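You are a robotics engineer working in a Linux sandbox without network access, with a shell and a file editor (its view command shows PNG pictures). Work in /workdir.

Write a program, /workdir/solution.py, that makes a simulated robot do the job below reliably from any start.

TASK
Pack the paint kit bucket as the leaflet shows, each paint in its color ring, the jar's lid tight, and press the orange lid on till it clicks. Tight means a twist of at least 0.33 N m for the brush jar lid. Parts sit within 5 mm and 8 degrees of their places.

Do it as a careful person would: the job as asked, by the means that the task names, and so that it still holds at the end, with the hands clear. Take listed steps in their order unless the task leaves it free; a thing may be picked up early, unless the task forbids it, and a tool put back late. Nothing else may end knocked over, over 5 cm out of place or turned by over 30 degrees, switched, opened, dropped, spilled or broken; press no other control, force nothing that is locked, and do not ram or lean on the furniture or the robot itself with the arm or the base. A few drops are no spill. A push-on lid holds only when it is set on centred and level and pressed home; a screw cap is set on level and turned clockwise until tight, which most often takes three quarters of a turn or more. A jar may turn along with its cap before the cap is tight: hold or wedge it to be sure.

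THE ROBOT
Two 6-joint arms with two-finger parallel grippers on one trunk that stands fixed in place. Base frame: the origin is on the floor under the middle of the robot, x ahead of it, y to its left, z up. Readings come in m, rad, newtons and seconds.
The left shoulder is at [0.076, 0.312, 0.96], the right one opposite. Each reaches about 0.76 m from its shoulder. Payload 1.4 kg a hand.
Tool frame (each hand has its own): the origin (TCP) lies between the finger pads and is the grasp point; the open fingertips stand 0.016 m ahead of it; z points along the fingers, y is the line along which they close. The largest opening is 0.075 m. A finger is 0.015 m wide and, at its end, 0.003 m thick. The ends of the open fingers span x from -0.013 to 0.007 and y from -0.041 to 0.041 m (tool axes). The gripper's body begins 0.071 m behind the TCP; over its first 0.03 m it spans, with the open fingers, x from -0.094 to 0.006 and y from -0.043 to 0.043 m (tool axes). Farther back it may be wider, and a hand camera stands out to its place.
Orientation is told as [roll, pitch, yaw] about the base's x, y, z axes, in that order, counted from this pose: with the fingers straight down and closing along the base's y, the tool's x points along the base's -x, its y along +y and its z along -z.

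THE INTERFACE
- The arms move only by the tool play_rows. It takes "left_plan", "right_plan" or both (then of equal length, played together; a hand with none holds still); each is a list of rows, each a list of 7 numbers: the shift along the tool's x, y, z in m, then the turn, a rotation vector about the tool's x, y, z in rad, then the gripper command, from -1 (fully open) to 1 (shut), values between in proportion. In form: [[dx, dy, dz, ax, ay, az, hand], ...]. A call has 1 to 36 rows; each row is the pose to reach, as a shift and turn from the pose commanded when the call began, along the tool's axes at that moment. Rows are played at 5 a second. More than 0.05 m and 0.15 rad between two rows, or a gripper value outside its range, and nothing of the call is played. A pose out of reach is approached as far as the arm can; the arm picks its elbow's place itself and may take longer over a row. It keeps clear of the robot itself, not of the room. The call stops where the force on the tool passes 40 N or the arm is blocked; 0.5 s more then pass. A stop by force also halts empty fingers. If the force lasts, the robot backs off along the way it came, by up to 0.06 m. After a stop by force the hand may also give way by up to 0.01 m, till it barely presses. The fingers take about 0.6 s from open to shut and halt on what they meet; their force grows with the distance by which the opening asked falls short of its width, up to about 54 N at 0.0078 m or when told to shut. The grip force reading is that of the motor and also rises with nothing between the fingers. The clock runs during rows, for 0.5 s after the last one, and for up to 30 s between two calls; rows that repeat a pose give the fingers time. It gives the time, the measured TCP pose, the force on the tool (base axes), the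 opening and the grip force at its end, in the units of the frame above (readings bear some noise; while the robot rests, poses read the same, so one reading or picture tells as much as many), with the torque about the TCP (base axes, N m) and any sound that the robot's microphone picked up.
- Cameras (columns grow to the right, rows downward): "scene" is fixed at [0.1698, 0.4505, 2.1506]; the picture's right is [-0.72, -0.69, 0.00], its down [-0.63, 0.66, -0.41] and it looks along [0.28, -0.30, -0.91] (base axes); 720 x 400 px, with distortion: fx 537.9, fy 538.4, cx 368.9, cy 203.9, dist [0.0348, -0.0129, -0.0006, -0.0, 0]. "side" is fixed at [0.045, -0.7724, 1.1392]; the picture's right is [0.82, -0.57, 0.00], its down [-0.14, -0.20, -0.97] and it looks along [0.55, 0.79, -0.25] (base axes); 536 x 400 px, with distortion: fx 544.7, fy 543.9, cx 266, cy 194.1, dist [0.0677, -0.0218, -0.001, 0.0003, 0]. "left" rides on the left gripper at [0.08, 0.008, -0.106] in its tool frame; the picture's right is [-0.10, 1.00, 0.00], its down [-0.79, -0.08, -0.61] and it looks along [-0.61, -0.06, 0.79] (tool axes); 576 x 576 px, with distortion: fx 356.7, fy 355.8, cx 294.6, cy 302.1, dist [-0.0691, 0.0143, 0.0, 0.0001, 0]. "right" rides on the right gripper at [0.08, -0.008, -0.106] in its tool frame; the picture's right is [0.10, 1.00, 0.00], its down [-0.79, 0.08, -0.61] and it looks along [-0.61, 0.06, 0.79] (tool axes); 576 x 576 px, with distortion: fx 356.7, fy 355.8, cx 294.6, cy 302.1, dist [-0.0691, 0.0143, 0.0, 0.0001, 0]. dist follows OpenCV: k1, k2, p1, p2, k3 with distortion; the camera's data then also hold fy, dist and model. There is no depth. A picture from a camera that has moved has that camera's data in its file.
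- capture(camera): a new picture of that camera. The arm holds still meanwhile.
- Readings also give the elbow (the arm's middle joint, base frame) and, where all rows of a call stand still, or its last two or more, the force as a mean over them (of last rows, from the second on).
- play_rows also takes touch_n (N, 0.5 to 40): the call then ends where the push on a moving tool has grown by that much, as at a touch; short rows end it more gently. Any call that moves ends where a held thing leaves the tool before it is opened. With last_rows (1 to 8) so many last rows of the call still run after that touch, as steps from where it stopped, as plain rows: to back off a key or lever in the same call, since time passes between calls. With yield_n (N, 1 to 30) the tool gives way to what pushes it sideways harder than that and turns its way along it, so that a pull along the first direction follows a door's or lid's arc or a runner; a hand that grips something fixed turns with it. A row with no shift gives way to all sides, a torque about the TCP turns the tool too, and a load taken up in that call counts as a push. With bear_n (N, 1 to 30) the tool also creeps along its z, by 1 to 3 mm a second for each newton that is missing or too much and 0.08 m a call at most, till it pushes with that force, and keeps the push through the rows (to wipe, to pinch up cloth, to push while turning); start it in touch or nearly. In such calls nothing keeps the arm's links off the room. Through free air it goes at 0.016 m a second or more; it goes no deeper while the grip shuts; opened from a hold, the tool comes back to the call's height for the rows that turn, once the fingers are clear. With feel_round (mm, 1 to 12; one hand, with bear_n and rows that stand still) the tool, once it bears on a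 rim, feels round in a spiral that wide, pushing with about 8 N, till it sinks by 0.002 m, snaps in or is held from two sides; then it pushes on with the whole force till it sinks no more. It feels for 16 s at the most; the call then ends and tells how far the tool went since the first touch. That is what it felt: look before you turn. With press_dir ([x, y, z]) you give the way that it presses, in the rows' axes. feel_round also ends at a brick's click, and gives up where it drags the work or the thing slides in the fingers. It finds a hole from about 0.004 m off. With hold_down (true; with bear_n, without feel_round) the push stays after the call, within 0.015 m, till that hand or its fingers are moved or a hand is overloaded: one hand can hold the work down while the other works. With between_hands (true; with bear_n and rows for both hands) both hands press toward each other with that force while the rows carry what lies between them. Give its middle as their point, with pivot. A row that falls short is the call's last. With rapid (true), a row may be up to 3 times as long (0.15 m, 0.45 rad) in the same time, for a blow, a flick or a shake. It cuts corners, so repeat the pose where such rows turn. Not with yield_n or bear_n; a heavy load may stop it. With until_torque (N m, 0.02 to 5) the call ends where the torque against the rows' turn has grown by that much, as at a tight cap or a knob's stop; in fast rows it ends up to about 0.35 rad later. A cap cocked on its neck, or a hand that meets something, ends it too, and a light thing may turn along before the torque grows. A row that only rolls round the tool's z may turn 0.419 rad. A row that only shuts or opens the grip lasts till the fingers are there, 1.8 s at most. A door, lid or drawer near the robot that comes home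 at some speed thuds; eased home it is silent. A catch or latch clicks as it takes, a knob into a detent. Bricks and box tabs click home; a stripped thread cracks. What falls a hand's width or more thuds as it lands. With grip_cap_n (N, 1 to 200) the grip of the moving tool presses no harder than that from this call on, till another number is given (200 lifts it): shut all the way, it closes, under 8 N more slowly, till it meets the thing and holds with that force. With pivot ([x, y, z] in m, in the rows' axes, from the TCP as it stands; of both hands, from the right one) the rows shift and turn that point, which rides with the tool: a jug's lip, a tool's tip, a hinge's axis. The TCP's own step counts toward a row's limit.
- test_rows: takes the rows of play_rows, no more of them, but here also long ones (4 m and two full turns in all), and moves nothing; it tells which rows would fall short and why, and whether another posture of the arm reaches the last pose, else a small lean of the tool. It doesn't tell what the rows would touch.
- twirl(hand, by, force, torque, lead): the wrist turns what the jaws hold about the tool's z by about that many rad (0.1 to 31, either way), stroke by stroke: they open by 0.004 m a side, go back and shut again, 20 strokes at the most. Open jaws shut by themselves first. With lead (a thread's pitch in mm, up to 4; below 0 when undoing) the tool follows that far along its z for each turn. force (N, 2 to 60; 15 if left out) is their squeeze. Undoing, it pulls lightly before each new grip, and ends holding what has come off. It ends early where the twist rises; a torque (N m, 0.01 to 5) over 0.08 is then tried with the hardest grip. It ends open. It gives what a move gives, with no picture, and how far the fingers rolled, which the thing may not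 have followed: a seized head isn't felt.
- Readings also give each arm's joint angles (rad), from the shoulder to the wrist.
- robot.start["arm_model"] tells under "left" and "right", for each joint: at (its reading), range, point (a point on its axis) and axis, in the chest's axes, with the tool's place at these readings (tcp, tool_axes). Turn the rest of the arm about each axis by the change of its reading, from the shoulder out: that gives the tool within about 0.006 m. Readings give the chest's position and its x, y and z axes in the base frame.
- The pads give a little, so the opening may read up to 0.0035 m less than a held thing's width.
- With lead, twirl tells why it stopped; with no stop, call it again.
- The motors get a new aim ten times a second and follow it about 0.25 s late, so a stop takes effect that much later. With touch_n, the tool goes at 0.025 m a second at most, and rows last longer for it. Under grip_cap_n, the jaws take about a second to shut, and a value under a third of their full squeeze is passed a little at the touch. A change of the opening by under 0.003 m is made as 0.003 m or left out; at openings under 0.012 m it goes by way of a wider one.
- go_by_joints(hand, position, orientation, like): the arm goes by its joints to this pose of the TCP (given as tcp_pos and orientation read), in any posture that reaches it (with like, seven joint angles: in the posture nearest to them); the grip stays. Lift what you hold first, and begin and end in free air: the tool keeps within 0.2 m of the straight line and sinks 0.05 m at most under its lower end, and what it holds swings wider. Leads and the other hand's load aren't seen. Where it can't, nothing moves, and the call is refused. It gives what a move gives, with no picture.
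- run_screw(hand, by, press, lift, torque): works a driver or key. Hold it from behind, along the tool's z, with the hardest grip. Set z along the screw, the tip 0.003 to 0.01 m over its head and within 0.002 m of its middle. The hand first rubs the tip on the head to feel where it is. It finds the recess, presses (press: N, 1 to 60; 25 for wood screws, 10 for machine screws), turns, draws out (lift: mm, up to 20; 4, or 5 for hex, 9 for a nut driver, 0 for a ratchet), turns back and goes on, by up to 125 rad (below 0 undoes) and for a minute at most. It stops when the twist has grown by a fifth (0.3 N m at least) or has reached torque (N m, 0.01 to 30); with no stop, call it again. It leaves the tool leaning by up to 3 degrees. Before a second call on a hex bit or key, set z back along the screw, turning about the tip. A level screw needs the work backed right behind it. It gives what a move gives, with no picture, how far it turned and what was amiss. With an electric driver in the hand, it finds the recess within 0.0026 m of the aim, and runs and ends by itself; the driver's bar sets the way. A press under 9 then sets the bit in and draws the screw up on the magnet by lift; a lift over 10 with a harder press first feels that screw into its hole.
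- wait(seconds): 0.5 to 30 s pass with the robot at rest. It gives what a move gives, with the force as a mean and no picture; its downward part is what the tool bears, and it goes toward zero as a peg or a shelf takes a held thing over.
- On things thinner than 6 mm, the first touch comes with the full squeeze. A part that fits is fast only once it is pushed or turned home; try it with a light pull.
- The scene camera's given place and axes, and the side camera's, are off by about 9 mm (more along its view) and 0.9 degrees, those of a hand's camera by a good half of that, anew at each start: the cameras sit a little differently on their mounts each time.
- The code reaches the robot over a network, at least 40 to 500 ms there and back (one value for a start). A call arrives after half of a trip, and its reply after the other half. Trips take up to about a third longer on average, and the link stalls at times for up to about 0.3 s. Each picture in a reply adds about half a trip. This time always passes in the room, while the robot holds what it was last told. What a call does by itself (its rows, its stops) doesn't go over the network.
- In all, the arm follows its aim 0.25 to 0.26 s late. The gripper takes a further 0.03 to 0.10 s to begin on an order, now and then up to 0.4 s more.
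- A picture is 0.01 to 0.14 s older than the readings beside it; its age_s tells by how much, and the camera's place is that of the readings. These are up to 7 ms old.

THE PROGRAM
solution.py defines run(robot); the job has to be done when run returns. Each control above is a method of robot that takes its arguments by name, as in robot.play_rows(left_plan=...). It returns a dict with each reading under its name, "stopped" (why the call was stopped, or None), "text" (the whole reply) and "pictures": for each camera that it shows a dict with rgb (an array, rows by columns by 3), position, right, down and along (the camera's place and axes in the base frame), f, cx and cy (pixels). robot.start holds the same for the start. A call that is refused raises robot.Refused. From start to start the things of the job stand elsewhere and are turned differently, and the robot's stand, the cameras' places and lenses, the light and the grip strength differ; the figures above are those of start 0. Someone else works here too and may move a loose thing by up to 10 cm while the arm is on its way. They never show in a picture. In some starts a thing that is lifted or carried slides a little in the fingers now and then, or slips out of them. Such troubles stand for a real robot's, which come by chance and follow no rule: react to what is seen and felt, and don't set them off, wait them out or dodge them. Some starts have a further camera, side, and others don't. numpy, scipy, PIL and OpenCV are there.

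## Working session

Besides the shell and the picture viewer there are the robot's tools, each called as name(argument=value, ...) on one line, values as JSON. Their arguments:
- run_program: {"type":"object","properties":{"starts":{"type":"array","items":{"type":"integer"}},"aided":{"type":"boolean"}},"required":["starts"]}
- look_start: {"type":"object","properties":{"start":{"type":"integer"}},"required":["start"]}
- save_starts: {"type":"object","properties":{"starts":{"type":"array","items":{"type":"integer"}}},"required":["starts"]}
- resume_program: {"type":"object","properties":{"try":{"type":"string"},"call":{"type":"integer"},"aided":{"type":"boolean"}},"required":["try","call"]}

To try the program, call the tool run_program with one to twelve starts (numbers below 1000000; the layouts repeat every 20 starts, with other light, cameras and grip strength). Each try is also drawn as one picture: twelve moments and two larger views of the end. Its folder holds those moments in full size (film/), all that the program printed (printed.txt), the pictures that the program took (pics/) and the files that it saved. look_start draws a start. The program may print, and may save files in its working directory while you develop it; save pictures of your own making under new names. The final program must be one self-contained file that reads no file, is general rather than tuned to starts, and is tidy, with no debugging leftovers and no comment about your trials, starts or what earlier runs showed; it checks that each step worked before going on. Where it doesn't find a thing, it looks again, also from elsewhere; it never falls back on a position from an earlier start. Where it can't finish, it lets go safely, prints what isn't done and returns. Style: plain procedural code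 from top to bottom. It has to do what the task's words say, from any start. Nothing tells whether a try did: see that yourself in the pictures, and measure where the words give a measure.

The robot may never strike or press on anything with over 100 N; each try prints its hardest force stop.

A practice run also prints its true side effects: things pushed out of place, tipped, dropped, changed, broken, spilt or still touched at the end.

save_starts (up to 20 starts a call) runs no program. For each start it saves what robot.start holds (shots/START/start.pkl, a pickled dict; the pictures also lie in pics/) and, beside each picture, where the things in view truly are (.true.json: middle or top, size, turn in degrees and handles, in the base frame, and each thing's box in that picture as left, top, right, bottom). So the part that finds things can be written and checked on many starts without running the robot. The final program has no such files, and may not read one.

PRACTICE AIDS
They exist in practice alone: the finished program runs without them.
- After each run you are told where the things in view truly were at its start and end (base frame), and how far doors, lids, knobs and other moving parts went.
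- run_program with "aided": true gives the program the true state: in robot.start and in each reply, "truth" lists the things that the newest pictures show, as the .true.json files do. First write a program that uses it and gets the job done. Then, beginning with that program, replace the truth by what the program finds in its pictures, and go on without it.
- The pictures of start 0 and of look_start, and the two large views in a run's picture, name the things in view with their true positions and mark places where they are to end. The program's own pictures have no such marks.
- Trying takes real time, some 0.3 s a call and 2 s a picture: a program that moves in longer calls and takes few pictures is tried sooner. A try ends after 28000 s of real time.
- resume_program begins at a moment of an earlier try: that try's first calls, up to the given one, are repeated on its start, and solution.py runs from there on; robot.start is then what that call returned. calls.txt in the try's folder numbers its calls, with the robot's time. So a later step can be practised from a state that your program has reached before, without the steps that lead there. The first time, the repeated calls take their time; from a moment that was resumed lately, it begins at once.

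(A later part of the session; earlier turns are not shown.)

```bash
cd /workdir; cat src/d_sight.py
```

```text
# ---------------------------------------------------------------- pictures

FINGER = np.array([(-42.5, 1.3, -31.1), (-16.5, -0.2, -0.9), (-4.2, -0.1, 13.4), (5.8, 0, 13.7),
                   (7.3, 2.2, 13.3), (8, 6.6, -15), (8.7, 20.8, -50.9)]) * MM
FINGER_ROOT = np.array([(-66, 2, -57), (8.7, 24, -58), (8.7, 26, -72), (8.7, 2, -72), (-66, 2, -72)]) * MM


def camera_frame(picture):
    return frame(picture["position"], turn(rotvec(np.c_[picture["right"], picture["down"], picture["along"]])))


def project(pic, C, P):
    """Pixels of points P for the picture's lens standing at C."""
    Q = ((P - C[:3, 3]) @ C[:3, :3]).astype(P.dtype)
    z = np.maximum(Q[..., 2], 1e-3)
    x, y = Q[..., 0] / z, Q[..., 1] / z
    k1, k2, p1, p2 = pic.dist[:4].tolist()
    r = np.minimum(x * x + y * y, 2.0)
    g = 1 + k1 * r + k2 * r * r
    return np.stack([x * g + 2 * p1 * x * y + p2 * (r + 2 * x * x),
                     y * g + 2 * p2 * x * y + p1 * (r + 2 * y * y)], -1) * np.diag(pic.K)[:2] + pic.K[:2, 2]


def rays(pic, C, uv):
    xy = cv2.undistortPoints(uv.reshape(-1, 1, 2), pic.K, pic.dist)[:, 0]
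    return unit(np.c_[xy, np.ones(len(xy))]) @ C[:3, :3].T


def sample(image, uv):
    flat = np.asarray(uv, np.float32).reshape(len(uv), -1, 2)
    return cv2.remap(image, flat, None, cv2.INTER_LINEAR, borderMode=cv2.BORDER_REPLICATE).reshape(uv.shape[:-1] + image.shape[2:])


def tone(rgb):
    """Log brightness and two log colour ratios: steps in them do not depend on exposure or colour cast."""
    g = np.log(np.asarray(rgb, np.float32) + 10)
    return np.stack([0.7 * g.mean(-1), g[..., 0] - g[..., 1], (g[..., 0] + g[..., 1]) / 2 - g[..., 2]], -1)


def on_fingers(P, opening):
    """Points given for one finger, with y from its pad outward, placed on both."""
    return [(P + Y * opening / 2) * [1, side, 1] for side in (1, -1)]


def prepare(w, camera, picture):
    """A picture made ready for matching, with the hand's own gripper masked out."""
    image = cv2.GaussianBlur(picture["rgb"].astype(np.float32), (0, 0), 0.6)
    pic = Record(camera=camera, image=image, tones={}, dist=np.array(picture.get("dist", np.zeros(5)), float),
                 K=np.array([[picture["f"], 0, picture["cx"]], [0, picture.get("fy", picture["f"]), picture["cy"]], [0, 0, 1]]))
    clear = np.zeros(image.shape[:2], np.uint8)
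    clear[1:-1, 1:-1] = 1
    if camera in HANDS:
        arm = w.arms[camera]
        if arm.mount_support < 0.85 and arm.opening > 0.07:
            find_mount(arm, pic)
        body = np.array([(x, y, z) for x in (-90, 10) for y in (-62, 62) for z in (-70, -100)]) * MM
        for part in (*on_fingers(np.r_[FINGER, FINGER_ROOT], arm.opening), body):
            cv2.fillConvexPoly(clear, cv2.convexHull(project(pic, arm.mount, part).round().astype(np.int32)), 0)
    pic.clear = cv2.erode(clear, np.ones((7, 7), np.uint8)).astype(np.float32)
    pic.C = camera_node(w, camera, w.x)[0]
    return pic


def find_mount(arm, pic):
    """Finds where a hand's camera truly sits from the outline of the open fingers."""
    corners = [between(a, b, 2 * n)[::2] for a, b, n in zip(FINGER, FINGER[1:], (10, 8, 4, 1, 8, 16))]
    tangent = np.concatenate([np.tile(b - a, (len(c), 1)) for a, b, c in zip(FINGER, FINGER[1:], corners)])
    P, D = np.concatenate(on_fingers(np.concatenate(corners), arm.opening)), np.r_[tangent, tangent * [-1, 1, -1]]
    along = unit(project(pic, arm.given_mount, P + 1e-3 * D) - project(pic, arm.given_mount, P))
    n, grey = np.c_[along[:, 1], -along[:, 0]], pic.image.mean(-1)
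    shifts = np.mgrid[-18:19:1.5, -12:13:1.5, -18:19:1.5].reshape(3, -1).T * MM
    uv = project(pic, arm.given_mount, P - shifts[:, None])
    rise = np.clip(np.log((sample(grey, uv + 3 * n) + 10) / (sample(grey, uv - 3 * n) + 10)), -0.2, 0.5)
    d = np.r_[shifts[rise.mean(1).argmax()], 0, 0, 0]
    prior = np.diag(1 / np.square([0.006] * 3 + [0.004] * 3))
    for width in (5, 3, 2, 2):
        uv, s = project(pic, nudged(arm.given_mount, d), P), np.arange(-width - 1, width + 1.1, 0.5)
        line = sample(grey, uv[:, None] + s[:, None] * n[:, None])
        slope = line[:, 2:] - line[:, :-2]
        offset = s[1:-1][slope.argmax(1)]
        weight = np.clip((slope.max(1) - 2) / 4, 0, 1) / (1 + (2 * offset / width) ** 2)
        J = np.stack([((project(pic, nudged(arm.given_mount, d + e), P) - uv) * n).sum(1) / 1e-5 for e in np.eye(6) * 1e-5], 1)
        d = d + np.linalg.solve((J.T * weight) @ J + prior, (J.T * weight) @ offset - prior @ d)
    if weight.mean() > arm.mount_support:
        arm.mount, arm.mount_support = nudged(arm.given_mount, d), weight.mean()


def camera_node(w, camera, x):
    T, G = node_of(w, camera, x)
    return (T @ w.arms[camera].mount if camera in HANDS else T), G


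def visible_edges(pic, C, things, among, count=None):
    """Edge points of things that should show among the others, each with the step in tone expected across it."""
    eye, found = C[:3, 3], []
    for thing in things:
        pitch = np.clip(norm(thing.T[:3, 3] - eye) / pic.K[0, 0] * 3, 3 * MM, 5 * MM) * (1 + 5 * thing.high[1])
        local, tangent = edges_of(thing, eye, pitch)
        P = apply(thing.T, local)
        uv = project(pic, C, P)
        k = np.flatnonzero(((P - eye) @ C[:3, 2] > 0.03) & (sample(pic.clear, uv) > 0.99))
        along = unit(project(pic, C, P[k] + 1e-4 * tangent[k] @ thing.T[:3, :3].T) - uv[k])
        found.append((np.full(len(k), [t.name for t in among].index(thing.name)), local[k], P[k], uv[k], along[:, ::-1] * [-1, 1]))
    who, local, P, uv, n = (np.concatenate(column) for column in zip(*found))
    k, step, owner = np.zeros(0, int), np.zeros((0, 3)), np.zeros((2, 0))
    if len(who):
        hits = cast(among, eye, rays(pic, C, np.r_[uv + 0.8 * n, uv - 0.8 * n]))
        depth, colour, owner = (a.reshape(2, len(who), *a.shape[1:]) for a in hits)
        step, beyond = tone(colour[0]) - tone(colour[1]), depth - norm(P - eye)
        k = np.flatnonzero((beyond.min(0) > -0.012) & (np.abs(beyond).min(0) < 0.012) & (owner == who).any(0) & (norm(step) > 0.06))
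    if count and len(k) > count:
        k = k[np.linspace(0, len(k) - 1, count).astype(int)]
    names = np.array([t.name for t in among])
    return Record(who=names[who[k]], local=local[k], P=P[k], n=n[k], step=step[k], backed=owner.min(0)[k] >= 0)


def likeness(pic, C, P, edges, width):
    """For each set of places P (sets, points, 3) of the edge points, how well the picture agrees, up to 1."""
    if width not in pic.tones:
        pic.tones[width] = tone(cv2.GaussianBlur(pic.image, (0, 0), 0.4 * width))
    uv, n, step = project(pic, C, P.astype(np.float32)), edges.n, edges.step.astype(np.float32)
    seen = sample(pic.tones[width], uv + width * n) - sample(pic.tones[width], uv - width * n)
    like = 2 * np.einsum("spc,pc->sp", seen, step) / (np.einsum("spc,spc->sp", seen, seen) + (step ** 2).sum(-1) + 0.02)
    return (like * sample(pic.clear, uv)).mean(1)


def best_twist(w, pic, C, edges, spread):
    """The small motion of some edge points, drawn from a covariance of twists, that suits the picture best."""
    values, vectors = np.linalg.eigh(spread)
    root, P = vectors * np.sqrt(np.maximum(values, 0)), edges.P
    stray = max(norm(project(pic, C, P + t[:3] + np.cross(t[3:], P)) - project(pic, C, P)).mean() for t in root.T)
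    best, scale = np.zeros(6), 1.2
    while stray * scale > 1.5:
        draws = np.r_[[best], best + scale * w.random.normal(size=(1500 if stray * scale > 6 else 300, 6))]
        twists = draws @ root.T
        moved = apply(frame(twists[:, :3], np.eye(3) + np.cross(np.eye(3), twists[:, None, 3:])), P)
        width = 8 if stray * scale > 20 else 4 if stray * scale > 6 else 2
        best = draws[(likeness(pic, C, moved, edges, width) - 0.002 * (draws ** 2).sum(1)).argmax()]
        scale *= 0.4
    return root @ best


def find_edges(pic, uv, n, step, width):
    """For each point the offset along n of the edge most like the expected one, and how sure that is."""
    s = np.arange(-width - 2, width + 2.1)
    line = uv[:, None] + s[:, None] * n[:, None]
    rgb = sum(sample(pic.image, line + k * n[:, None, ::-1] * [-1, 1]) for k in (-1.5, 0, 1.5)) / 3
    tones = tone(rgb)
    seen, raw = tones[:, 2:] - tones[:, :-2], norm(rgb[:, 2:] - rgb[:, :-2])
    size = norm(seen)
    like = (seen * unit(step)[:, None]).sum(-1) / np.maximum(size, 1e-6)
    peak = np.pad((raw[:, 1:-1] >= raw[:, :-2]) & (raw[:, 1:-1] > raw[:, 2:]), ((0, 0), (1, 1)))
    wanted = np.clip(0.3 * norm(step), 0.04, 0.25)[:, None]
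    score = peak * np.clip((like - 0.3) / 0.6, 0, 1) * size ** 2 / (size ** 2 + wanted ** 2) * (sample(pic.clear, line[:, 1:-1]) > 0.99)
    i = np.clip((score * np.exp(-0.5 * (s[1:-1] / (0.8 * width)) ** 2)).argmax(1), 1, raw.shape[1] - 2)
    k = np.arange(len(uv))
    a, b, c = raw[k, i - 1], raw[k, i], raw[k, i + 1]
    return s[1:-1][i] + np.clip(0.5 * (a - c) / np.minimum(a - 2 * b + c, -1e-6), -0.5, 0.5), score[k, i]


def rough_fit(w, pic):
    """A first guess of the unknowns: the camera is lined up with the scene, then each unsure thing by itself."""
    x, things = w.x.copy(), known(w)
    C, view = camera_node(w, pic.camera, x)
    standing = [t for t in things if t.parent not in HANDS]
    edges = visible_edges(pic, C, standing, things, 250)
    if len(edges.who) > 20:
        G = np.mean([w.things[name].G for name in edges.who], 0) - view
        spread = G @ w.P @ G.T
        x += w.P @ G.T @ np.linalg.solve(spread + 1e-10 * np.eye(6), best_twist(w, pic, C, edges, spread))
    for thing in things:
        own = w.P[np.ix_(thing.slot, thing.slot)]
        if np.trace(own[:3, :3]) > (1.5 * MM) ** 2:
            refresh(w, x)
            C, G = camera_node(w, pic.camera, x)[0], thing.G[:, thing.slot]
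            edges = visible_edges(pic, C, [thing], things, 80)
            if len(edges.who) > 12:
                x[thing.slot] += np.linalg.solve(G, best_twist(w, pic, C, edges, G @ own @ G.T))
    return x


def fit(w, pic):
    """Updates the filter from a picture. Returns the share of each thing's edges that was found, and their number."""
    x, things, widths = rough_fit(w, pic), known(w), (6, 4, 3, 2, 2) if pic.camera in HANDS else (3, 2, 2)
    for i, width in enumerate(widths):
        refresh(w, x)
        C, view = camera_node(w, pic.camera, x)
        if i % 2 == 0:
            edges = visible_edges(pic, C, things, things)
        H, pull, support = np.zeros_like(w.P), np.zeros(len(x)), {}
        for name in np.unique(edges.who):
            k, thing = edges.who == name, w.things[name]
            P, n = apply(thing.T, edges.local[k]), edges.n[k]
            uv = project(pic, C, P)
            offset, sure = find_edges(pic, uv, n, edges.step[k], width)
            weight = sure / (1 + (offset / (0.4 * width)) ** 2)
            found = (sure > 0.3) & (np.abs(offset) < 0.6 * width)
            count = np.where(found | edges.backed[k], 1, 0.2).sum()
            support[name] = found.sum() / count, round(count)
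            weight *= np.clip((support[name][0] - 0.25) / 0.2, 0, 1) / (1 + weight.sum() / 60)
            g = np.stack([((project(pic, C, P + e) - uv) * n).sum(1) / 1e-5 for e in np.eye(3) * 1e-5], 1)
            J, G = np.c_[g, np.cross(P, g)] / 0.8, thing.G - view
            H += G.T @ ((J.T * weight) @ J) @ G
            pull += G.T @ ((J.T * weight) @ offset) / 0.8
        after = np.linalg.solve(np.eye(len(x)) + w.P @ H, w.P)
        x = w.x + after @ (pull + H @ (x - w.x))
    w.x, w.P, pic.C = x, (after + after.T) / 2, camera_node(w, pic.camera, x)[0]
    refresh(w, x)
    return support


def take_picture(w, camera):
    return prepare(w, camera, w.robot.capture(camera=camera)["pictures"][camera])


def leeway(thing):
    """How a thing is apt to shift, per unit of shift: in the fingers, in its seat or on the mat."""
    if thing.parent in HANDS:
        return np.array([1, 0.1, 1, 3, 20, 3])
    return np.array([1, 1, 1, 12, 12, 12]) if thing.parent else ON_MAT


def matched(support, names):
    """The share of these things' edges that was found."""
    shares, counts = np.array([support[name] for name in names if name in support] + [(0, 1)]).T
    return np.average(shares, weights=counts)


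def look(w, camera):
    """Takes a picture and learns from it. What fits badly is given more freedom in a second go."""
    if camera in HANDS:
        loosen(w, w.arms[camera].slots[2], 0.25 * SHAKE)
    for thing in known(w):
        loosen(w, thing.slot, leeway(thing) * (0.7 if thing.parent in HANDS else 0.1) * MM)
    pic, before = take_picture(w, camera), (w.x.copy(), w.P.copy())
    pic.support = fit(w, pic)
    poor = [name for name, (share, count) in pic.support.items() if share < 0.4 and count > 15 and name != "mat"]
    if poor:
        first = w.x, w.P, pic.C
        w.x, w.P = before
        for name in poor:
            loosen(w, w.things[name].slot, leeway(w.things[name]) * 5 * MM)
        if camera in HANDS and matched(pic.support, w.things) < 0.45:
            loosen(w, w.arms[camera].slots[2], 3 * SHAKE)
        refresh(w, w.x)
        second = fit(w, pic)
        if any(matched(second, [name]) > 0.5 for name in poor) and matched(second, w.things) > matched(pic.support, w.things):
            pic.support = second
        else:
            w.x, w.P, pic.C = first
            refresh(w, w.x)
    return pic


# ---------------------------------------------------------------- searching for things

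TURNS = {"mat": 2, "lid": 2, "tray": 2, "bucket": 2, "caddy": 1, "brush 1": 1, "brush 2": 1}


def symmetry(name):
    """In how many turns about its upright axis a thing looks the same; 24 stands for round."""
    return TURNS.get(name, 24)


def grey_of(w, pic, C):
    """The tone that the grey mat has in this picture."""
    mat = w.things["mat"]
    P = np.mgrid[-0.18:0.18:0.01, -0.43:0.43:0.01, 0:1].reshape(3, -1).T
    P = apply(mat.T, P) if mat.known else P + [0.58, 0, 0]
    uv = project(pic, C, P[room(known(w, ["mat"]), P) > 0.01])
    uv = uv[sample(pic.clear, uv) > 0.99]
    return np.median(tone(sample(pic.image, uv) if len(uv) > 50 else pic.image.reshape(-1, 3)), 0)


def patches(pic, C, thing, others=()):
    """Points on and closely round a thing, with the tones that they should have with the thing and without it."""
    uv = project(pic, C, apply(thing.T, thing.skin))
    low, high = np.clip([uv.min(0), uv.max(0)], 0, pic.clear.shape[::-1])
    rim = 0.1 * (high - low).min() + 1
    pitch = np.sqrt(np.prod(high - low + 2 * rim) / (400 if others else 110))
    uv = np.stack(np.meshgrid(*[np.arange(a - rim, b + rim, pitch) for a, b in zip(low, high)]), -1).reshape(-1, 2)
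    D = rays(pic, C, uv)
    depth, colour, _ = cast([thing], C[:3, 3], D)
    behind, backdrop, _ = cast(others, C[:3, 3], D)
    own = depth < behind
    glossy = [np.hypot(colour, gloss * (colour.max(1, keepdims=True) > 70)) for gloss in (0, 60, 100)]
    return Record(P=C[:3, 3] + D * np.where(own, depth, -C[2, 3] / np.minimum(D[:, 2], -0.05))[:, None], own=own,
                  present=tone(np.where(own[:, None], glossy, backdrop)) - tone(GREY), absent=tone([backdrop]) - tone(GREY))


def presence(pic, C, P, patch, grey):
    """For each set of places P (sets, points, 3) of the patches, how much better the colours fit with the thing: -1 to 1."""
    uv = project(pic, C, P.astype(np.float32))
    seen, clear = tone(sample(pic.image, uv)) - grey, sample(pic.clear, uv)
    weight = np.where(patch.own, 1, 0.3)
    without, within = ((((seen - model[:, None]) ** 2 @ [0.5, 1, 1]).min(0) * clear + 0.01) @ weight
                       for model in (patch.absent, patch.present))
    return (without - within) / (without + within)


def vacant(w, name, P, need=0.01):
    """Whether no other thing stands on the points P of the mat."""
    return room(known(w, ["mat", *family(w, name)]), P * [1, 1, 0] + 6 * MM * Z) > need


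def search(w, pic, name, centre, radius, rest=np.eye(4)):
    """The pose on the mat, within a radius (x, y) of a centre, in which a thing suits the picture best, and how well."""
    probe, C = Record(**vars(w.things[name])), pic.C
    size = norm(np.ptp(apply(rest, probe.skin), axis=0)[:2]) / 2
    pixel = norm(np.r_[centre, 0] - C[:3, 3]) / pic.K[0, 0]
    pitch = 4 * MM if size < 0.06 else 6 * MM if size < 0.2 else 10 * MM
    width = max(1.5, round(0.8 * pitch / pixel))
    period = 2 * np.pi / (symmetry(name) if rest[2, 2] > 0.9 else 1)
    yaws = np.arange(0, period, 2 * pitch / size) if period > 1 else [0.0]
    tiles = np.ceil(2 * np.array(radius) / (min(60 * pixel, 0.2) * (1 if size < 0.045 else 3)))
    anchors = [c + (np.arange(m) + 0.5 - m / 2) * 2 * r / m for c, r, m in zip(centre, radius, tiles)]
    shifts = np.stack(np.meshgrid(*[np.arange(-r, r, pitch) for r in radius / tiles], [0]), -1).reshape(-1, 3)
    others, grey, found = known(w, family(w, name)), grey_of(w, pic, C), []
    for anchor in np.stack(np.meshgrid(*anchors, [0]), -1).reshape(-1, 3):
        free = shifts[vacant(w, name, anchor + shifts)]
        for yaw in yaws if len(free) else ():
            probe.T = frame(anchor) @ spin(Z, yaw) @ rest
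            edges = visible_edges(pic, C, [probe], [probe], 40 if size < 0.06 else 70)
            if len(edges.who) > 12:
                like = likeness(pic, C, edges.P + free[:, None], edges, width)
                k, patch = np.argsort(-like)[:40], patches(pic, C, probe)
                like = like[k] + presence(pic, C, patch.P + free[k, None], patch, grey) * (name != "mat")
                rival = np.where(norm(free[k] - free[k[like.argmax()]]) > 0.02, like, -9).argmax()
                found += [(like[i], frame(free[k[i]]) @ probe.T) for i in {like.argmax(), rival}]
    best = -9, None
    for _, probe.T in sorted(found, key=lambda f: -f[0])[:10]:
        edges = visible_edges(pic, C, [probe], [probe, *others], 120)
        if len(edges.who) > 12:
            G = follow((np.eye(4), np.zeros((6, 6))), probe.T, np.arange(6), np.zeros(6))[1] * [1, 1, 0, 0, 0, 1 / size] * pitch
            twist = best_twist(w, pic, C, edges, G @ G.T)
            probe.T = nudged(probe.T, np.r_[twist[:3] + np.cross(twist[3:], probe.T[:3, 3]), twist[3:]])
            in_view = sample(pic.clear, project(pic, C, apply(probe.T, probe.skin))).mean()
            best = max(best, (min(1, in_view / 0.7) * agreement(pic, C, probe, others, grey), probe.T), key=lambda f: f[0])
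    return best


def agreement(pic, C, thing, others, grey):
    """How well a thing's edges and colours show in a picture: near 0 if it isn't there, over 1 if it plainly is."""
    edges, patch = visible_edges(pic, C, [thing], [thing, *others], 150), patches(pic, C, thing, others)
    if len(edges.who) < 12:
        return 0.0
    offset, sure = find_edges(pic, project(pic, C, edges.P), edges.n, edges.step, 2)
    share = (sure / (1 + (offset / 1.5) ** 4)).mean()
    return 2 * share if thing.name in ("mat", "bucket") else share + presence(pic, C, patch.P[None], patch, grey)[0]
```

```bash
cd /workdir; cat src/e_move.py
```

```text
# ---------------------------------------------------------------- moving the arms

RUN_UPS = np.array(np.meshgrid([1, -1], [0], *[[1, -1]] * 4)).reshape(6, -1).T


def heed(w, reply):
    """Takes in the readings of a reply."""
    w.reply = reply
    for hand, arm in w.arms.items():
        q = solve(arm, tool_reading(reply, hand), np.array(reply[hand + "_joint angles"])[JOINTS])[0][0]
        keep, shake = np.exp(-norm(q - arm.q) / 0.6), arm.slots[2]
        w.x[shake] *= keep
        w.P[shake, :] *= keep
        w.P[:, shake] *= keep
        loosen(w, shake, SHAKE * np.sqrt(1 - keep ** 2))
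        arm.way = np.clip(arm.way + (q - arm.q) / 0.003, -1, 1)
        arm.q, arm.opening = q, reply[hand + "_opening"]
    refresh(w, w.x)


def rows_for(arm, aims):
    steps = inv(chain(arm, arm.aim)[0]) @ chain(arm, np.array(aims))[0]
    return np.c_[steps[:, :3, 3], rotvec(steps), np.full(len(steps), arm.grip)].tolist()


def play(w, arm, aims, **options):
    """Plays joint aims as rows. Returns whether all of them were played."""
    reply = w.robot.play_rows(**{arm.name + "_plan": rows_for(arm, aims)}, **options)
    heed(w, reply)
    whole = not reply["stopped"] and "out of reach" not in reply["text"]
    arm.aim, arm.strain = (aims[-1], arm.strain) if whole else (arm.q + arm.side * PLAY, np.zeros(6))
    if "now the measured one" in reply["text"]:
        arm.aim, arm.side, arm.strain = arm.q, np.zeros(6), np.zeros(6)
    return whole


def strain_for(arm, q, push):
    """How far the aim has to lie beyond the soft joints for the tool to push down with this force."""
    T, points, axes = chain(arm, q)
    return np.cross(axes, T[:3, 3] - points) @ (-push * Z) / STIFFNESS


def travel(w, arm, path, pace=1.0, rest=2, push=0.0):
    """Goes through a list of joint readings. The aim runs ahead of each joint by the play that friction gives it."""
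    corners, q, moved = [arm.aim], arm.q, 0
    for target in path:
        step = np.where(np.abs(target - q) > 7e-4, target - q, 0)
        side, strain = np.where(step != 0, np.sign(step), arm.side), strain_for(arm, target, push)
        corners.append(corners[-1] + (side - arm.side) * PLAY)
        corners.append(corners[-1] + step + strain - arm.strain)
        q, arm.side, arm.strain, moved = q + step, side, strain, moved + np.abs(step)
    line = np.concatenate([[corners[0]], *[between(a, b, 8) for a, b in zip(corners, corners[1:])]])
    T = chain(arm, line)[0]
    strides = gap(T[:-1], T[1:])
    effort = np.maximum(norm(strides[:, :3]) / 0.04, norm(strides[:, 3:]) / 0.12)
    slack = np.arange(len(effort)) // 8 % 2 == 0
    clock = np.r_[0, np.cumsum(effort / np.where(slack, 1, pace) + 1e-9)]
    ticks = np.r_[between(0, clock[-1] - min(0.35, 0.3 * clock[-1]), int(np.ceil(clock[-1]))), [clock[-1]] * rest, clock[-1]]
    aims = np.clip(np.stack([np.interp(ticks, clock, column) for column in line.T], 1), *(arm.limits + [-0.08, -0.02]).T)
    whole = all(play(w, arm, aims[k:k + 36]) for k in range(0, len(aims), 36))
    if whole:
        arm.way = np.where(moved > 0.02, arm.side, arm.way)
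        refresh(w, w.x)
    return whole


def ease(w, arm):
    """Lets the aim sink back to where the arm is, so that it neither bears nor presses."""
    arm.side, arm.strain = np.zeros((2, 6))
    play(w, arm, between(arm.aim, arm.q, 1 + int(np.abs(arm.aim - arm.q).sum() / 0.06)))


def set_fingers(w, arm, opening):
    arm.grip = float(np.clip(1 - opening / 0.0375, -1, 1))
    play(w, arm, [arm.aim] * 3)


def miss_of(arm, T, point):
    """The shift of a point of the tool, and the turn, that are missing to the pose T."""
    return np.r_[apply(T, point) - apply(arm.T, point), rotvec(T @ inv(arm.T))]


def home_in(w, arm, T, point=np.zeros(3), within=MM, tries=3):
    """Brings the tool to a nearby pose by the readings, caring most for one of its points. Returns the miss there.

    The joints stick on short moves, so the tool comes down on the pose with a run-up in each joint but the stiffest.
    """
    for _ in range(tries):
        miss = miss_of(arm, T, point)
        if norm(miss * [1, 1, 0.25, 0.04, 0.04, 0.04]) < within:
            break
        tool, points, axes = chain(arm, arm.q)
        J = np.c_[np.cross(axes, apply(tool, point) - points), 0.08 * axes] * np.abs(RUN_UPS[:1].T)
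        steer = np.linalg.solve(J @ J.T + 0.008 ** 2 * np.eye(6), J * [1, 1, 1, 0.08, 0.08, 0.08])
        target, sinking = arm.q + steer @ miss, -0.012 * steer[:, 2]
        if norm(miss * [1, 1, 0.7, 0.3, 0.3, 0.3]) > 0.009:
            target, margin = (a[0] for a in reach(w, arm, T, arm.q))
            if margin < -0.5:
                break
        runs = np.where(np.abs(sinking) > 0.015, sinking, 0.015 * RUN_UPS)
        run = runs[(norm((runs - sinking) @ J[:, :3]) + 0.5 * MM * (np.sign(runs) != arm.side).sum(1)).argmin()]
        target = target - np.abs(RUN_UPS[0]) * (np.sign(run) - arm.way) * w.x[arm.joint_slot[12:]]
        travel(w, arm, [target - run, target], 0.15)
    return miss_of(arm, T, point)


# ---------------------------------------------------------------- keeping clear

def gripper(arm, opening):
    """Points on the hand in its tool frame, each with the room that it needs."""
    ribs = np.array([[(6.5, 0, 15), (7.5, 0, -15), (8, 2, -50), (8, 3, -70)],
                     [(6.5, 2.5, 15), (8, 7, -15), (8.5, 21, -50), (8.5, 24, -70)],
                     [(-6, 0, 15), (-29, 0, -15), (-59, 2, -50), (-66, 3, -70)],
                     [(-6, 2.5, 15), (-29, 4, -15), (-59, 10, -50), (-66, 20, -70)]]) * MM
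    faces = np.concatenate(between(ribs[:2], ribs[2:], 4)[:3])
    finger = np.concatenate([between(a, b, n) for lines, n in ((ribs, 11), (faces, 3)) for line in lines for a, b in zip(line, line[1:])]
                            + [ribs[:, 0]])
    corners = np.array([(6, 45, -71), (-94, 45, -71), (-94, -45, -71), (6, -45, -71), (6, 45, -71)]) * MM
    body = np.concatenate([between(a, b, 14) for a, b in zip(corners, corners[1:])] + [between(corners[0], corners[2], 6)])
    balls = np.r_[between((-44 * MM, 0, -0.08), (-44 * MM, 0, -0.26), 6), between((0, 0, -0.14), arm.given_mount[:3, 3], 5)]
    P = np.concatenate([*on_fingers(finger, opening), body, balls])
    needs = np.r_[np.where(P[:-11, 2] > 8 * MM, -4, 0), [38] * 6, [8] * 4, 18] * MM
    return P, needs


def clearance(arm, T, opening, things, load=None, far=0.012):
    """The least room that the hand, with the points of a load, has among things at each of the poses T, up to far."""
    P, needs = gripper(arm, opening)
    if load is not None:
        P, needs = np.r_[P, load], np.r_[needs, np.zeros(len(load))]
    P = apply(T, P)
    standing, bulky = [t for t in things if t.name != "mat"], needs > 0
    space = np.empty(P.shape[:-1])
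    space[..., bulky], space[..., ~bulky] = room(standing, P[..., bulky, :], 0.065), room(standing, P[..., ~bulky, :], far)
    return ((np.minimum(space, P[..., 2]) if len(standing) < len(things) else space) - needs).min(-1, initial=far)


def tip_point(w, arm):
    """The point of the tool that matters most: the foot of what it holds, else the grasp point."""
    return apply(inv(arm.T), w.things[arm.holds].T[:3, 3]) if arm.holds else np.zeros(3)


def column(w, arm, T, lifts, near):
    """Joint readings for the pose T raised by each lift, leaning forward no more than the arm needs; None where it can't."""
    pivot = apply(T, tip_point(w, arm))
    across = np.cross(unit(np.r_[pivot[:2] - arm.points[0, :2], 0]), Z)
    leans = frame(pivot) @ spin(across, np.arange(0, 42, 3) * DEG) @ frame(-pivot) @ T
    q, margin = reach(w, arm, np.stack([raised(leans, dz) for dz in lifts]), near)
    good = margin.reshape(len(lifts), -1) > 0.05
    return [row[fine.argmax()] if fine.any() else None for row, fine in zip(q.reshape(len(lifts), -1, 6), good)]


def go_over(w, arm, T):
    """Takes the tool up, across and down to the pose T, as low as is safe. Returns whether it got there."""
    goal = column(w, arm, T, [0], None)[0]
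    if goal is None:
        return False
    things = known(w, family(w, arm.name))
    load = apply(inv(arm.T) @ w.things[arm.holds].T, w.things[arm.holds].skin[::3]) if arm.holds else None
    heights = np.arange(min(arm.T[2, 3], T[2, 3]), 0.34, 0.02)
    up = column(w, arm, arm.T, np.maximum(heights - arm.T[2, 3], 0), arm.q)
    down = column(w, arm, T, np.maximum(heights - T[2, 3], 0), goal)
    ways = [k for k in range(len(heights)) if up[k] is not None and down[k] is not None]
    if not ways:
        return False
    opening = arm.opening if arm.holds else max(arm.opening, 0.0375 * (1 - arm.grip))
    rooms = [clearance(arm, true_tool(w, arm, between(up[k], down[k], 24)), opening, things, load, 0.025).min() for k in ways]
    top = ways[np.argmax(np.array(rooms) - 1e-5 * np.arange(len(ways)))]
    pace = 0.7 if arm.holds else 1.0
    rising = [up[k] for k in ways if k <= top and heights[k] > arm.T[2, 3] + 5 * MM]
    sinking = [down[k] for k in ways[::-1] if k < top and heights[k] > T[2, 3] + 5 * MM] + [goal]
    if rising and not travel(w, arm, rising, pace, rest=0):
        return False
    if heights[top] < T[2, 3] + 5 * MM:
        there = travel(w, arm, [goal], pace)
    else:
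        there = travel(w, arm, [down[top]], pace, rest=0) and travel(w, arm, sinking, 0.6 * pace)
    if there and np.abs(arm.aim - arm.q - arm.side * PLAY).max() > 0.035:
        arm.aim = arm.q + arm.side * PLAY
    return there


def pointing(position, bearing, lean):
    """The tool's pose at a position, its fingers leaning from straight down toward a bearing."""
    return frame(position) @ spin(Z, bearing) @ spin(-Y, lean) @ DOWN


def park(w, arm):
    """Takes an arm out of the way, to its own side."""
    side = np.sign(arm.points[0, 1])
    T = pointing(np.r_[arm.points[0, :2] + [0.21, 0.19 * side], 0.25], 0.5 * side, 0)
    if norm(arm.T[:3, 3] - T[:3, 3]) > 0.07:
        go_over(w, arm, T)
```

```bash
cd /workdir; cat src/f_plan.py src/g_find.py
```

```text
# ---------------------------------------------------------------- choosing grasps and spots

PAD = np.array([-2, 0, 5]) * MM
LEANS = np.array([-45, -30, -20, -10, 0, 8, 15, 22, 30, 37, 45, 52, 60]) * DEG
AWKWARD = 0.5 * np.abs(LEANS - 5 * DEG) + 2 * np.maximum(np.abs(LEANS) - 30 * DEG, 0)
GRIPS = dict(  # the point between the pads, the bearing and sideways slant of the fingers, and the width there
    paint=[((0, 0, 74), 0, 0, 26)], varnish=[((0, 0, 74), 0, 0, 32)], jar=[((0, 0, 70), 0, 0, 38.8)],
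    cap=[((0, 0, 13), 0, 0, 45)], closed=[((0, 0, 76), 0, 0, 45)], dauber=[((0, 0, 28), 0, 0, 14)],
    brush=[((x, -8, z), yaw, slant, 16) for yaw in (90, -90)
           for x, z, slant in ((0, 12, 0), (2, 13.6, 20), (-2, 13.6, -20), (3.5, 14.6, 28), (-3.5, 14.6, -28))],
    caddy=[((0, y, 74), yaw, 0, 10.2) for y in (0, -15, 15) for yaw in (90, -90)],
    tray=[((0, 0, 24), yaw, 0, width) for yaw, width in ((90, 9.2), (-90, 9.2), (0, 56))],
    lid=[((0, y, 30), yaw, 0, 14) for y in (0, -15, 15) for yaw in (90, -90)],
    bucket=[((x, y, 122), 0, 0, 2.8) for x in (0, -20, 20) for y in (-108.4, 108.4)]
    + [((-78, 0, 122), yaw, 0, 2.8) for yaw in (90, -90)])


def grasps_of(w, name):
    """Each way to hold a thing: the tool's pose in the thing's frame, the width there, and what speaks against it."""
    grasps, widths, against = [], [], []
    kind = "paint" if name in PAINTS else "closed" if name == w.things["cap"].parent else name.split()[0]
    for point, yaw, slant, width in GRIPS[kind]:
        grasps.append(frame(np.multiply(point, MM)) @ spin(Y, slant * DEG) @ pointing(np.zeros(3), yaw * DEG, LEANS) @ frame(-PAD))
        widths.append(np.full(len(LEANS), width * MM))
        against.append((name != "bucket") * abs(point[1]) / 100 + abs(slant) / 40 + AWKWARD)
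    return np.concatenate(grasps), np.concatenate(widths), np.concatenate(against)


def alike(name, T):
    """The poses that come to the same as T for a thing: all turns of it if it is round."""
    return T @ spin(Z, np.arange(0, 1 if name in TURNS else 360, 15) * DEG)


def posed(w, name, T):
    """A copy of a thing at another pose."""
    return Record(**{**vars(w.things[name]), "T": T})


def merits(w, arm, T, opening, things, lift, target=()):
    """How good tool poses T are, there and on the way up by lift: -1 if out of reach, the room lacking if too tight."""
    shape, T = T.shape[:-2], T.reshape(-1, 4, 4)
    opening, merit = np.broadcast_to(opening, shape).ravel(), np.full(len(T), -1.0)
    k = np.flatnonzero((T[:, 2, 2] < -0.3) & (norm(apply(T, [(-0.044, 0, -0.24)])[:, 0, :2] - arm.points[0, :2]) < 0.56))
    margin = np.zeros(len(T))
    for dz in (0, lift):
        if len(k):
            found = reach(w, arm, raised(T[k], dz))[1]
            margin[k] = np.minimum(margin[k], found) if dz else found
            k = k[margin[k] > 0.07]
    standing = [t for t in things if t.name != "mat"]
    for width in np.unique(opening[k]):
        m = k[opening[k] == width]
        space = np.min([clearance(arm, raised(T[m], dz), width, standing) for dz in (0, 0.015, 0.04)], 0)
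        least = np.minimum(space, clearance(arm, T[m], width, [w.things["mat"], *target]))
        merit[m] = np.where(least > 0, 1.5 * np.sqrt(np.clip(space / 0.012, 0, 1)) + 0.8 * np.minimum(margin[m] / 0.2, 1), least)
    return merit.reshape(shape)


def sighted(arm, merit, T, spot, things):
    """The merits of tool poses T, lessened where other things hide a spot from the hand's camera."""
    eyes = apply(T[merit > 0], [arm.given_mount[:3, 3]])
    lines = eyes + (spot - eyes) * np.linspace(0, 0.88, 24)[:, None]
    merit[merit > 0] *= np.where(room(things, lines, 0.005).min(1) > 0, 1, 0.4)
    return merit


def wide(width):
    return np.minimum(width + 0.018, 0.075)


def holds_on(w, name, T, things):
    """For each hand the grasps that it can take on a thing at T, with their merits and the tool's poses."""
    grasps, widths, against = grasps_of(w, name)
    tools, holds = alike(name, T)[None] @ grasps[:, None], []
    for arm in w.arms.values():
        merit = merits(w, arm, tools, wide(widths)[:, None], things, 0.03, [posed(w, name, T)])
        merit = sighted(arm, merit, tools, apply(T, w.things[name].high * [0, 0, 0.7]), things)
        best, k = (merit - 1e-3 * norm(rotvec(tools @ DOWN))).argmax(1), np.flatnonzero(merit.max(1) > 0)
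        if len(k):
            holds.append(Record(arm=arm, merit=merit.max(1)[k], tools=tools[k, best[k]], grasps=grasps[k], widths=widths[k],
                                against=against[k]))
    return holds


def holds_now(w, name, things):
    """The same for a thing where it is; if it is in a hand, just that grasp."""
    thing = w.things[name]
    if thing.parent not in HANDS:
        return holds_on(w, name, thing.T, things)
    arm = w.arms[thing.parent]
    return [Record(arm=arm, merit=np.array([2.0]), tools=arm.T[None], grasps=(inv(thing.T) @ arm.T)[None],
                   widths=np.array([arm.width]), against=np.zeros(1))]


def leaving(w, arm, name, seat, things, grasps, widths):
    """For each grasp its best merit at a seat, and the thing's pose, turn and drop for that."""
    turns, drops = alike(name, np.eye(4)), np.linspace(0, seat.drop, 3 if seat.drop else 1)
    poses = np.concatenate([raised(seat_pose(w, seat) @ turns, dz) for dz in drops])
    merit = np.concatenate([merits(w, arm, part[None] @ grasps[:, None], widths[:, None] + 0.007, things, seat.entry - dz + 0.008)
                            for part, dz in zip(np.split(poses, len(drops)), drops)], 1)
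    poised = raised(seat_pose(w, seat), seat.entry + 5 * MM)
    merit = sighted(arm, merit, (poised @ np.tile(turns, (len(drops), 1, 1)))[None] @ grasps[:, None], poised[:3, 3], things)
    merit = np.where(merit > 0, merit * (1 - 6 * np.repeat(drops, len(turns))), merit)
    best = (merit - 1e-4 * norm(rotvec(poses[None] @ grasps[:, None] @ DOWN))).argmax(1)
    return merit.max(1), turns[best % len(turns)], drops[best // len(turns)]


def seat_on(parent, local, entry=0.0, drop=0.0, hands=HANDS):
    """A place for a thing: entry is how far above it the thing begins to go in, drop how far it may be let fall."""
    return Record(parent=parent, local=local, entry=entry, drop=drop, hands=hands)


def seat_pose(w, seat):
    return node_of(w, seat.parent, w.x)[0] @ seat.local


def plan_carry(w, name, holds, seat, things):
    """The best of these holds to take a thing to a seat, or None."""
    best = None
    for hold in (hold for hold in holds if hold.arm.name in seat.hands):
        there = leaving(w, hold.arm, name, seat, things, hold.grasps, hold.widths)[0]
        total = np.where(there > 0, 2 + np.minimum(there, hold.merit) + 0.3 * (there + hold.merit) - hold.against, 0)
        i = total.argmax()
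        if total[i] > (best.merit if best else 0):
            best = Record(arm=hold.arm, tool=hold.tools[i], width=hold.widths[i], opening=wide(hold.widths[i]), merit=total[i])
    return best
# ---------------------------------------------------------------- finding things

LARGE = ["lid", "caddy", "tray", "bucket"]
PLAIN = 0.6


def locate(w, names, pics, centre=None, radius=None):
    """Searches pictures for things, on the whole mat or round a centre. The plainest finds are taken first."""
    if centre is None:
        mat = w.things["mat"]
        centre, radius = mat.T[:2, 3], np.abs(mat.T[:2, :2]) @ mat.high[:2]

    def best(name):
        return max((search(w, pic, name, centre, radius) for pic in pics), key=lambda find: find[0])

    finds, taken = {name: best(name) for name in names}, []
    for _ in range(3 * len(names)):
        name = max(finds, key=lambda n: finds[n][0], default=None)
        if name is None or finds[name][0] < PLAIN:
            break
        T = finds.pop(name)[1]
        if vacant(w, name, T[:3, 3], 0.005):
            turns = T @ spin(Z, np.arange(symmetry(name)) * 2 * np.pi / symmetry(name))
            put(w, name, None, turns[norm(rotvec(turns @ inv(w.things[name].T))).argmin()], 5 * ON_MAT)
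            taken.append(name)
        else:
            finds[name] = best(name)
    return taken


def make_way(w, arm):
    for other in w.arms.values():
        if other is not arm:
            park(w, other)


def view_from(w, arm, spot):
    """Takes a picture from high up, with a spot of the table near its middle."""
    toward = spot[:2] - arm.points[0, :2]
    out = np.clip(norm(toward) - 0.08, 0.25, 0.42)
    stand, lean = arm.points[0, :2] + unit(toward) * out, np.clip(1.8 * (norm(toward) - out), 12 * DEG, 35 * DEG)
    make_way(w, arm)
    go_over(w, arm, pointing(np.r_[stand, 0.235], np.arctan2(*toward[::-1]), lean))
    if arm.opening < 0.07:
        set_fingers(w, arm, 0.075)
    return look(w, arm.name)


def views(w, arms):
    """Pictures of each arm's half of the mat."""
    mat = w.things["mat"].T[:3, 3]
    for arm in arms:
        for y in (0.33, 0.07):
            yield view_from(w, arm, mat + [-0.05, y * np.sign(arm.points[0, 1]), 0])


def find_mat(w, pic):
    """Finds the mat in the picture from above, trying other heights of the table if need be."""
    found = []
    for rise in (0, -0.04, 0.04, -0.08, 0.08):
        trial = Record(**{**vars(pic), "C": raised(pic.C, -rise)})
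        found.append((*search(w, trial, "mat", (0.58, 0), (0.15, 0.15)), rise))
        if found[-1][0] > 0.2:
            break
    _, T, rise = max(found, key=lambda find: find[0])
    if T is None:
        raise RuntimeError("the mat was not found")
    w.level += rise
    put(w, "mat", None, T, 20 * ON_MAT * [1, 1, 0, 0, 0, 0.2])
    pic.C = raised(pic.C, -rise)


def unknown(w):
    return [name for name, thing in w.things.items() if not thing.known]


def survey(w):
    """Finds the large things from above, and then all the rest from the hands."""
    for hand, arm in w.arms.items():
        prepare(w, hand, w.robot.start["pictures"][hand])
        park(w, arm)
    above = take_picture(w, "scene")
    find_mat(w, above)
    locate(w, LARGE, [above])
    for thing in known(w):
        loosen(w, thing.slot, 0.02 * ON_MAT * [1, 1, 0, 0, 0, 0.1])
    fit(w, above)
    pics = list(views(w, w.arms.values()))
    locate(w, [name for name in unknown(w) if name in LARGE], pics)
    locate(w, unknown(w), pics)
    for name in unknown(w):
        hunt(w, name)


def shows(pic, names, share=0.4):
    """Whether a good share of these things' edges were where they should be in a picture."""
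    return matched(pic.support, names) > share and sum(pic.support.get(name, (0, 0))[1] for name in names) >= 10


def observe(w, arm):
    """Looks with a hand's camera, and notes what is no longer where it stood."""
    pic = look(w, arm.name)
    for thing in known(w, ["mat"]):
        if shows(pic, [thing.name], 0.55):
            thing.doubted = False
        elif thing.parent is None and pic.support.get(thing.name, (0, 0))[1] > 25 and not shows(pic, [thing.name], 0.25):
            thing.doubted |= agreement(pic, pic.C, thing, known(w, [thing.name]), grey_of(w, pic, pic.C)) < 0.25
    return pic


def hunt(w, name):
    """Looks for a lost thing from one place after another."""
    thing = w.things[name]
    arms = sorted((a for a in w.arms.values() if not a.holds), key=lambda a: norm(a.points[0] - thing.T[:3, 3]))
    if thing.known:
        pic = view_from(w, arms[0], thing.T[:3, 3])
        if shows(pic, family(w, name), 0.5) or locate(w, [name], [pic], thing.T[:2, 3], np.array([0.12, 0.12])):
            thing.doubted = False
            look(w, arms[0].name)
            return
    for pic in views(w, arms):
        if locate(w, [name], [pic]):
            return
    for arm in arms:
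        park(w, arm)
    if not locate(w, [name], [look(w, "scene")]):
        raise RuntimeError(f"the {name} was not found")


def settle_doubts(w):
    for thing in known(w):
        if thing.doubted:
            hunt(w, thing.name)
```

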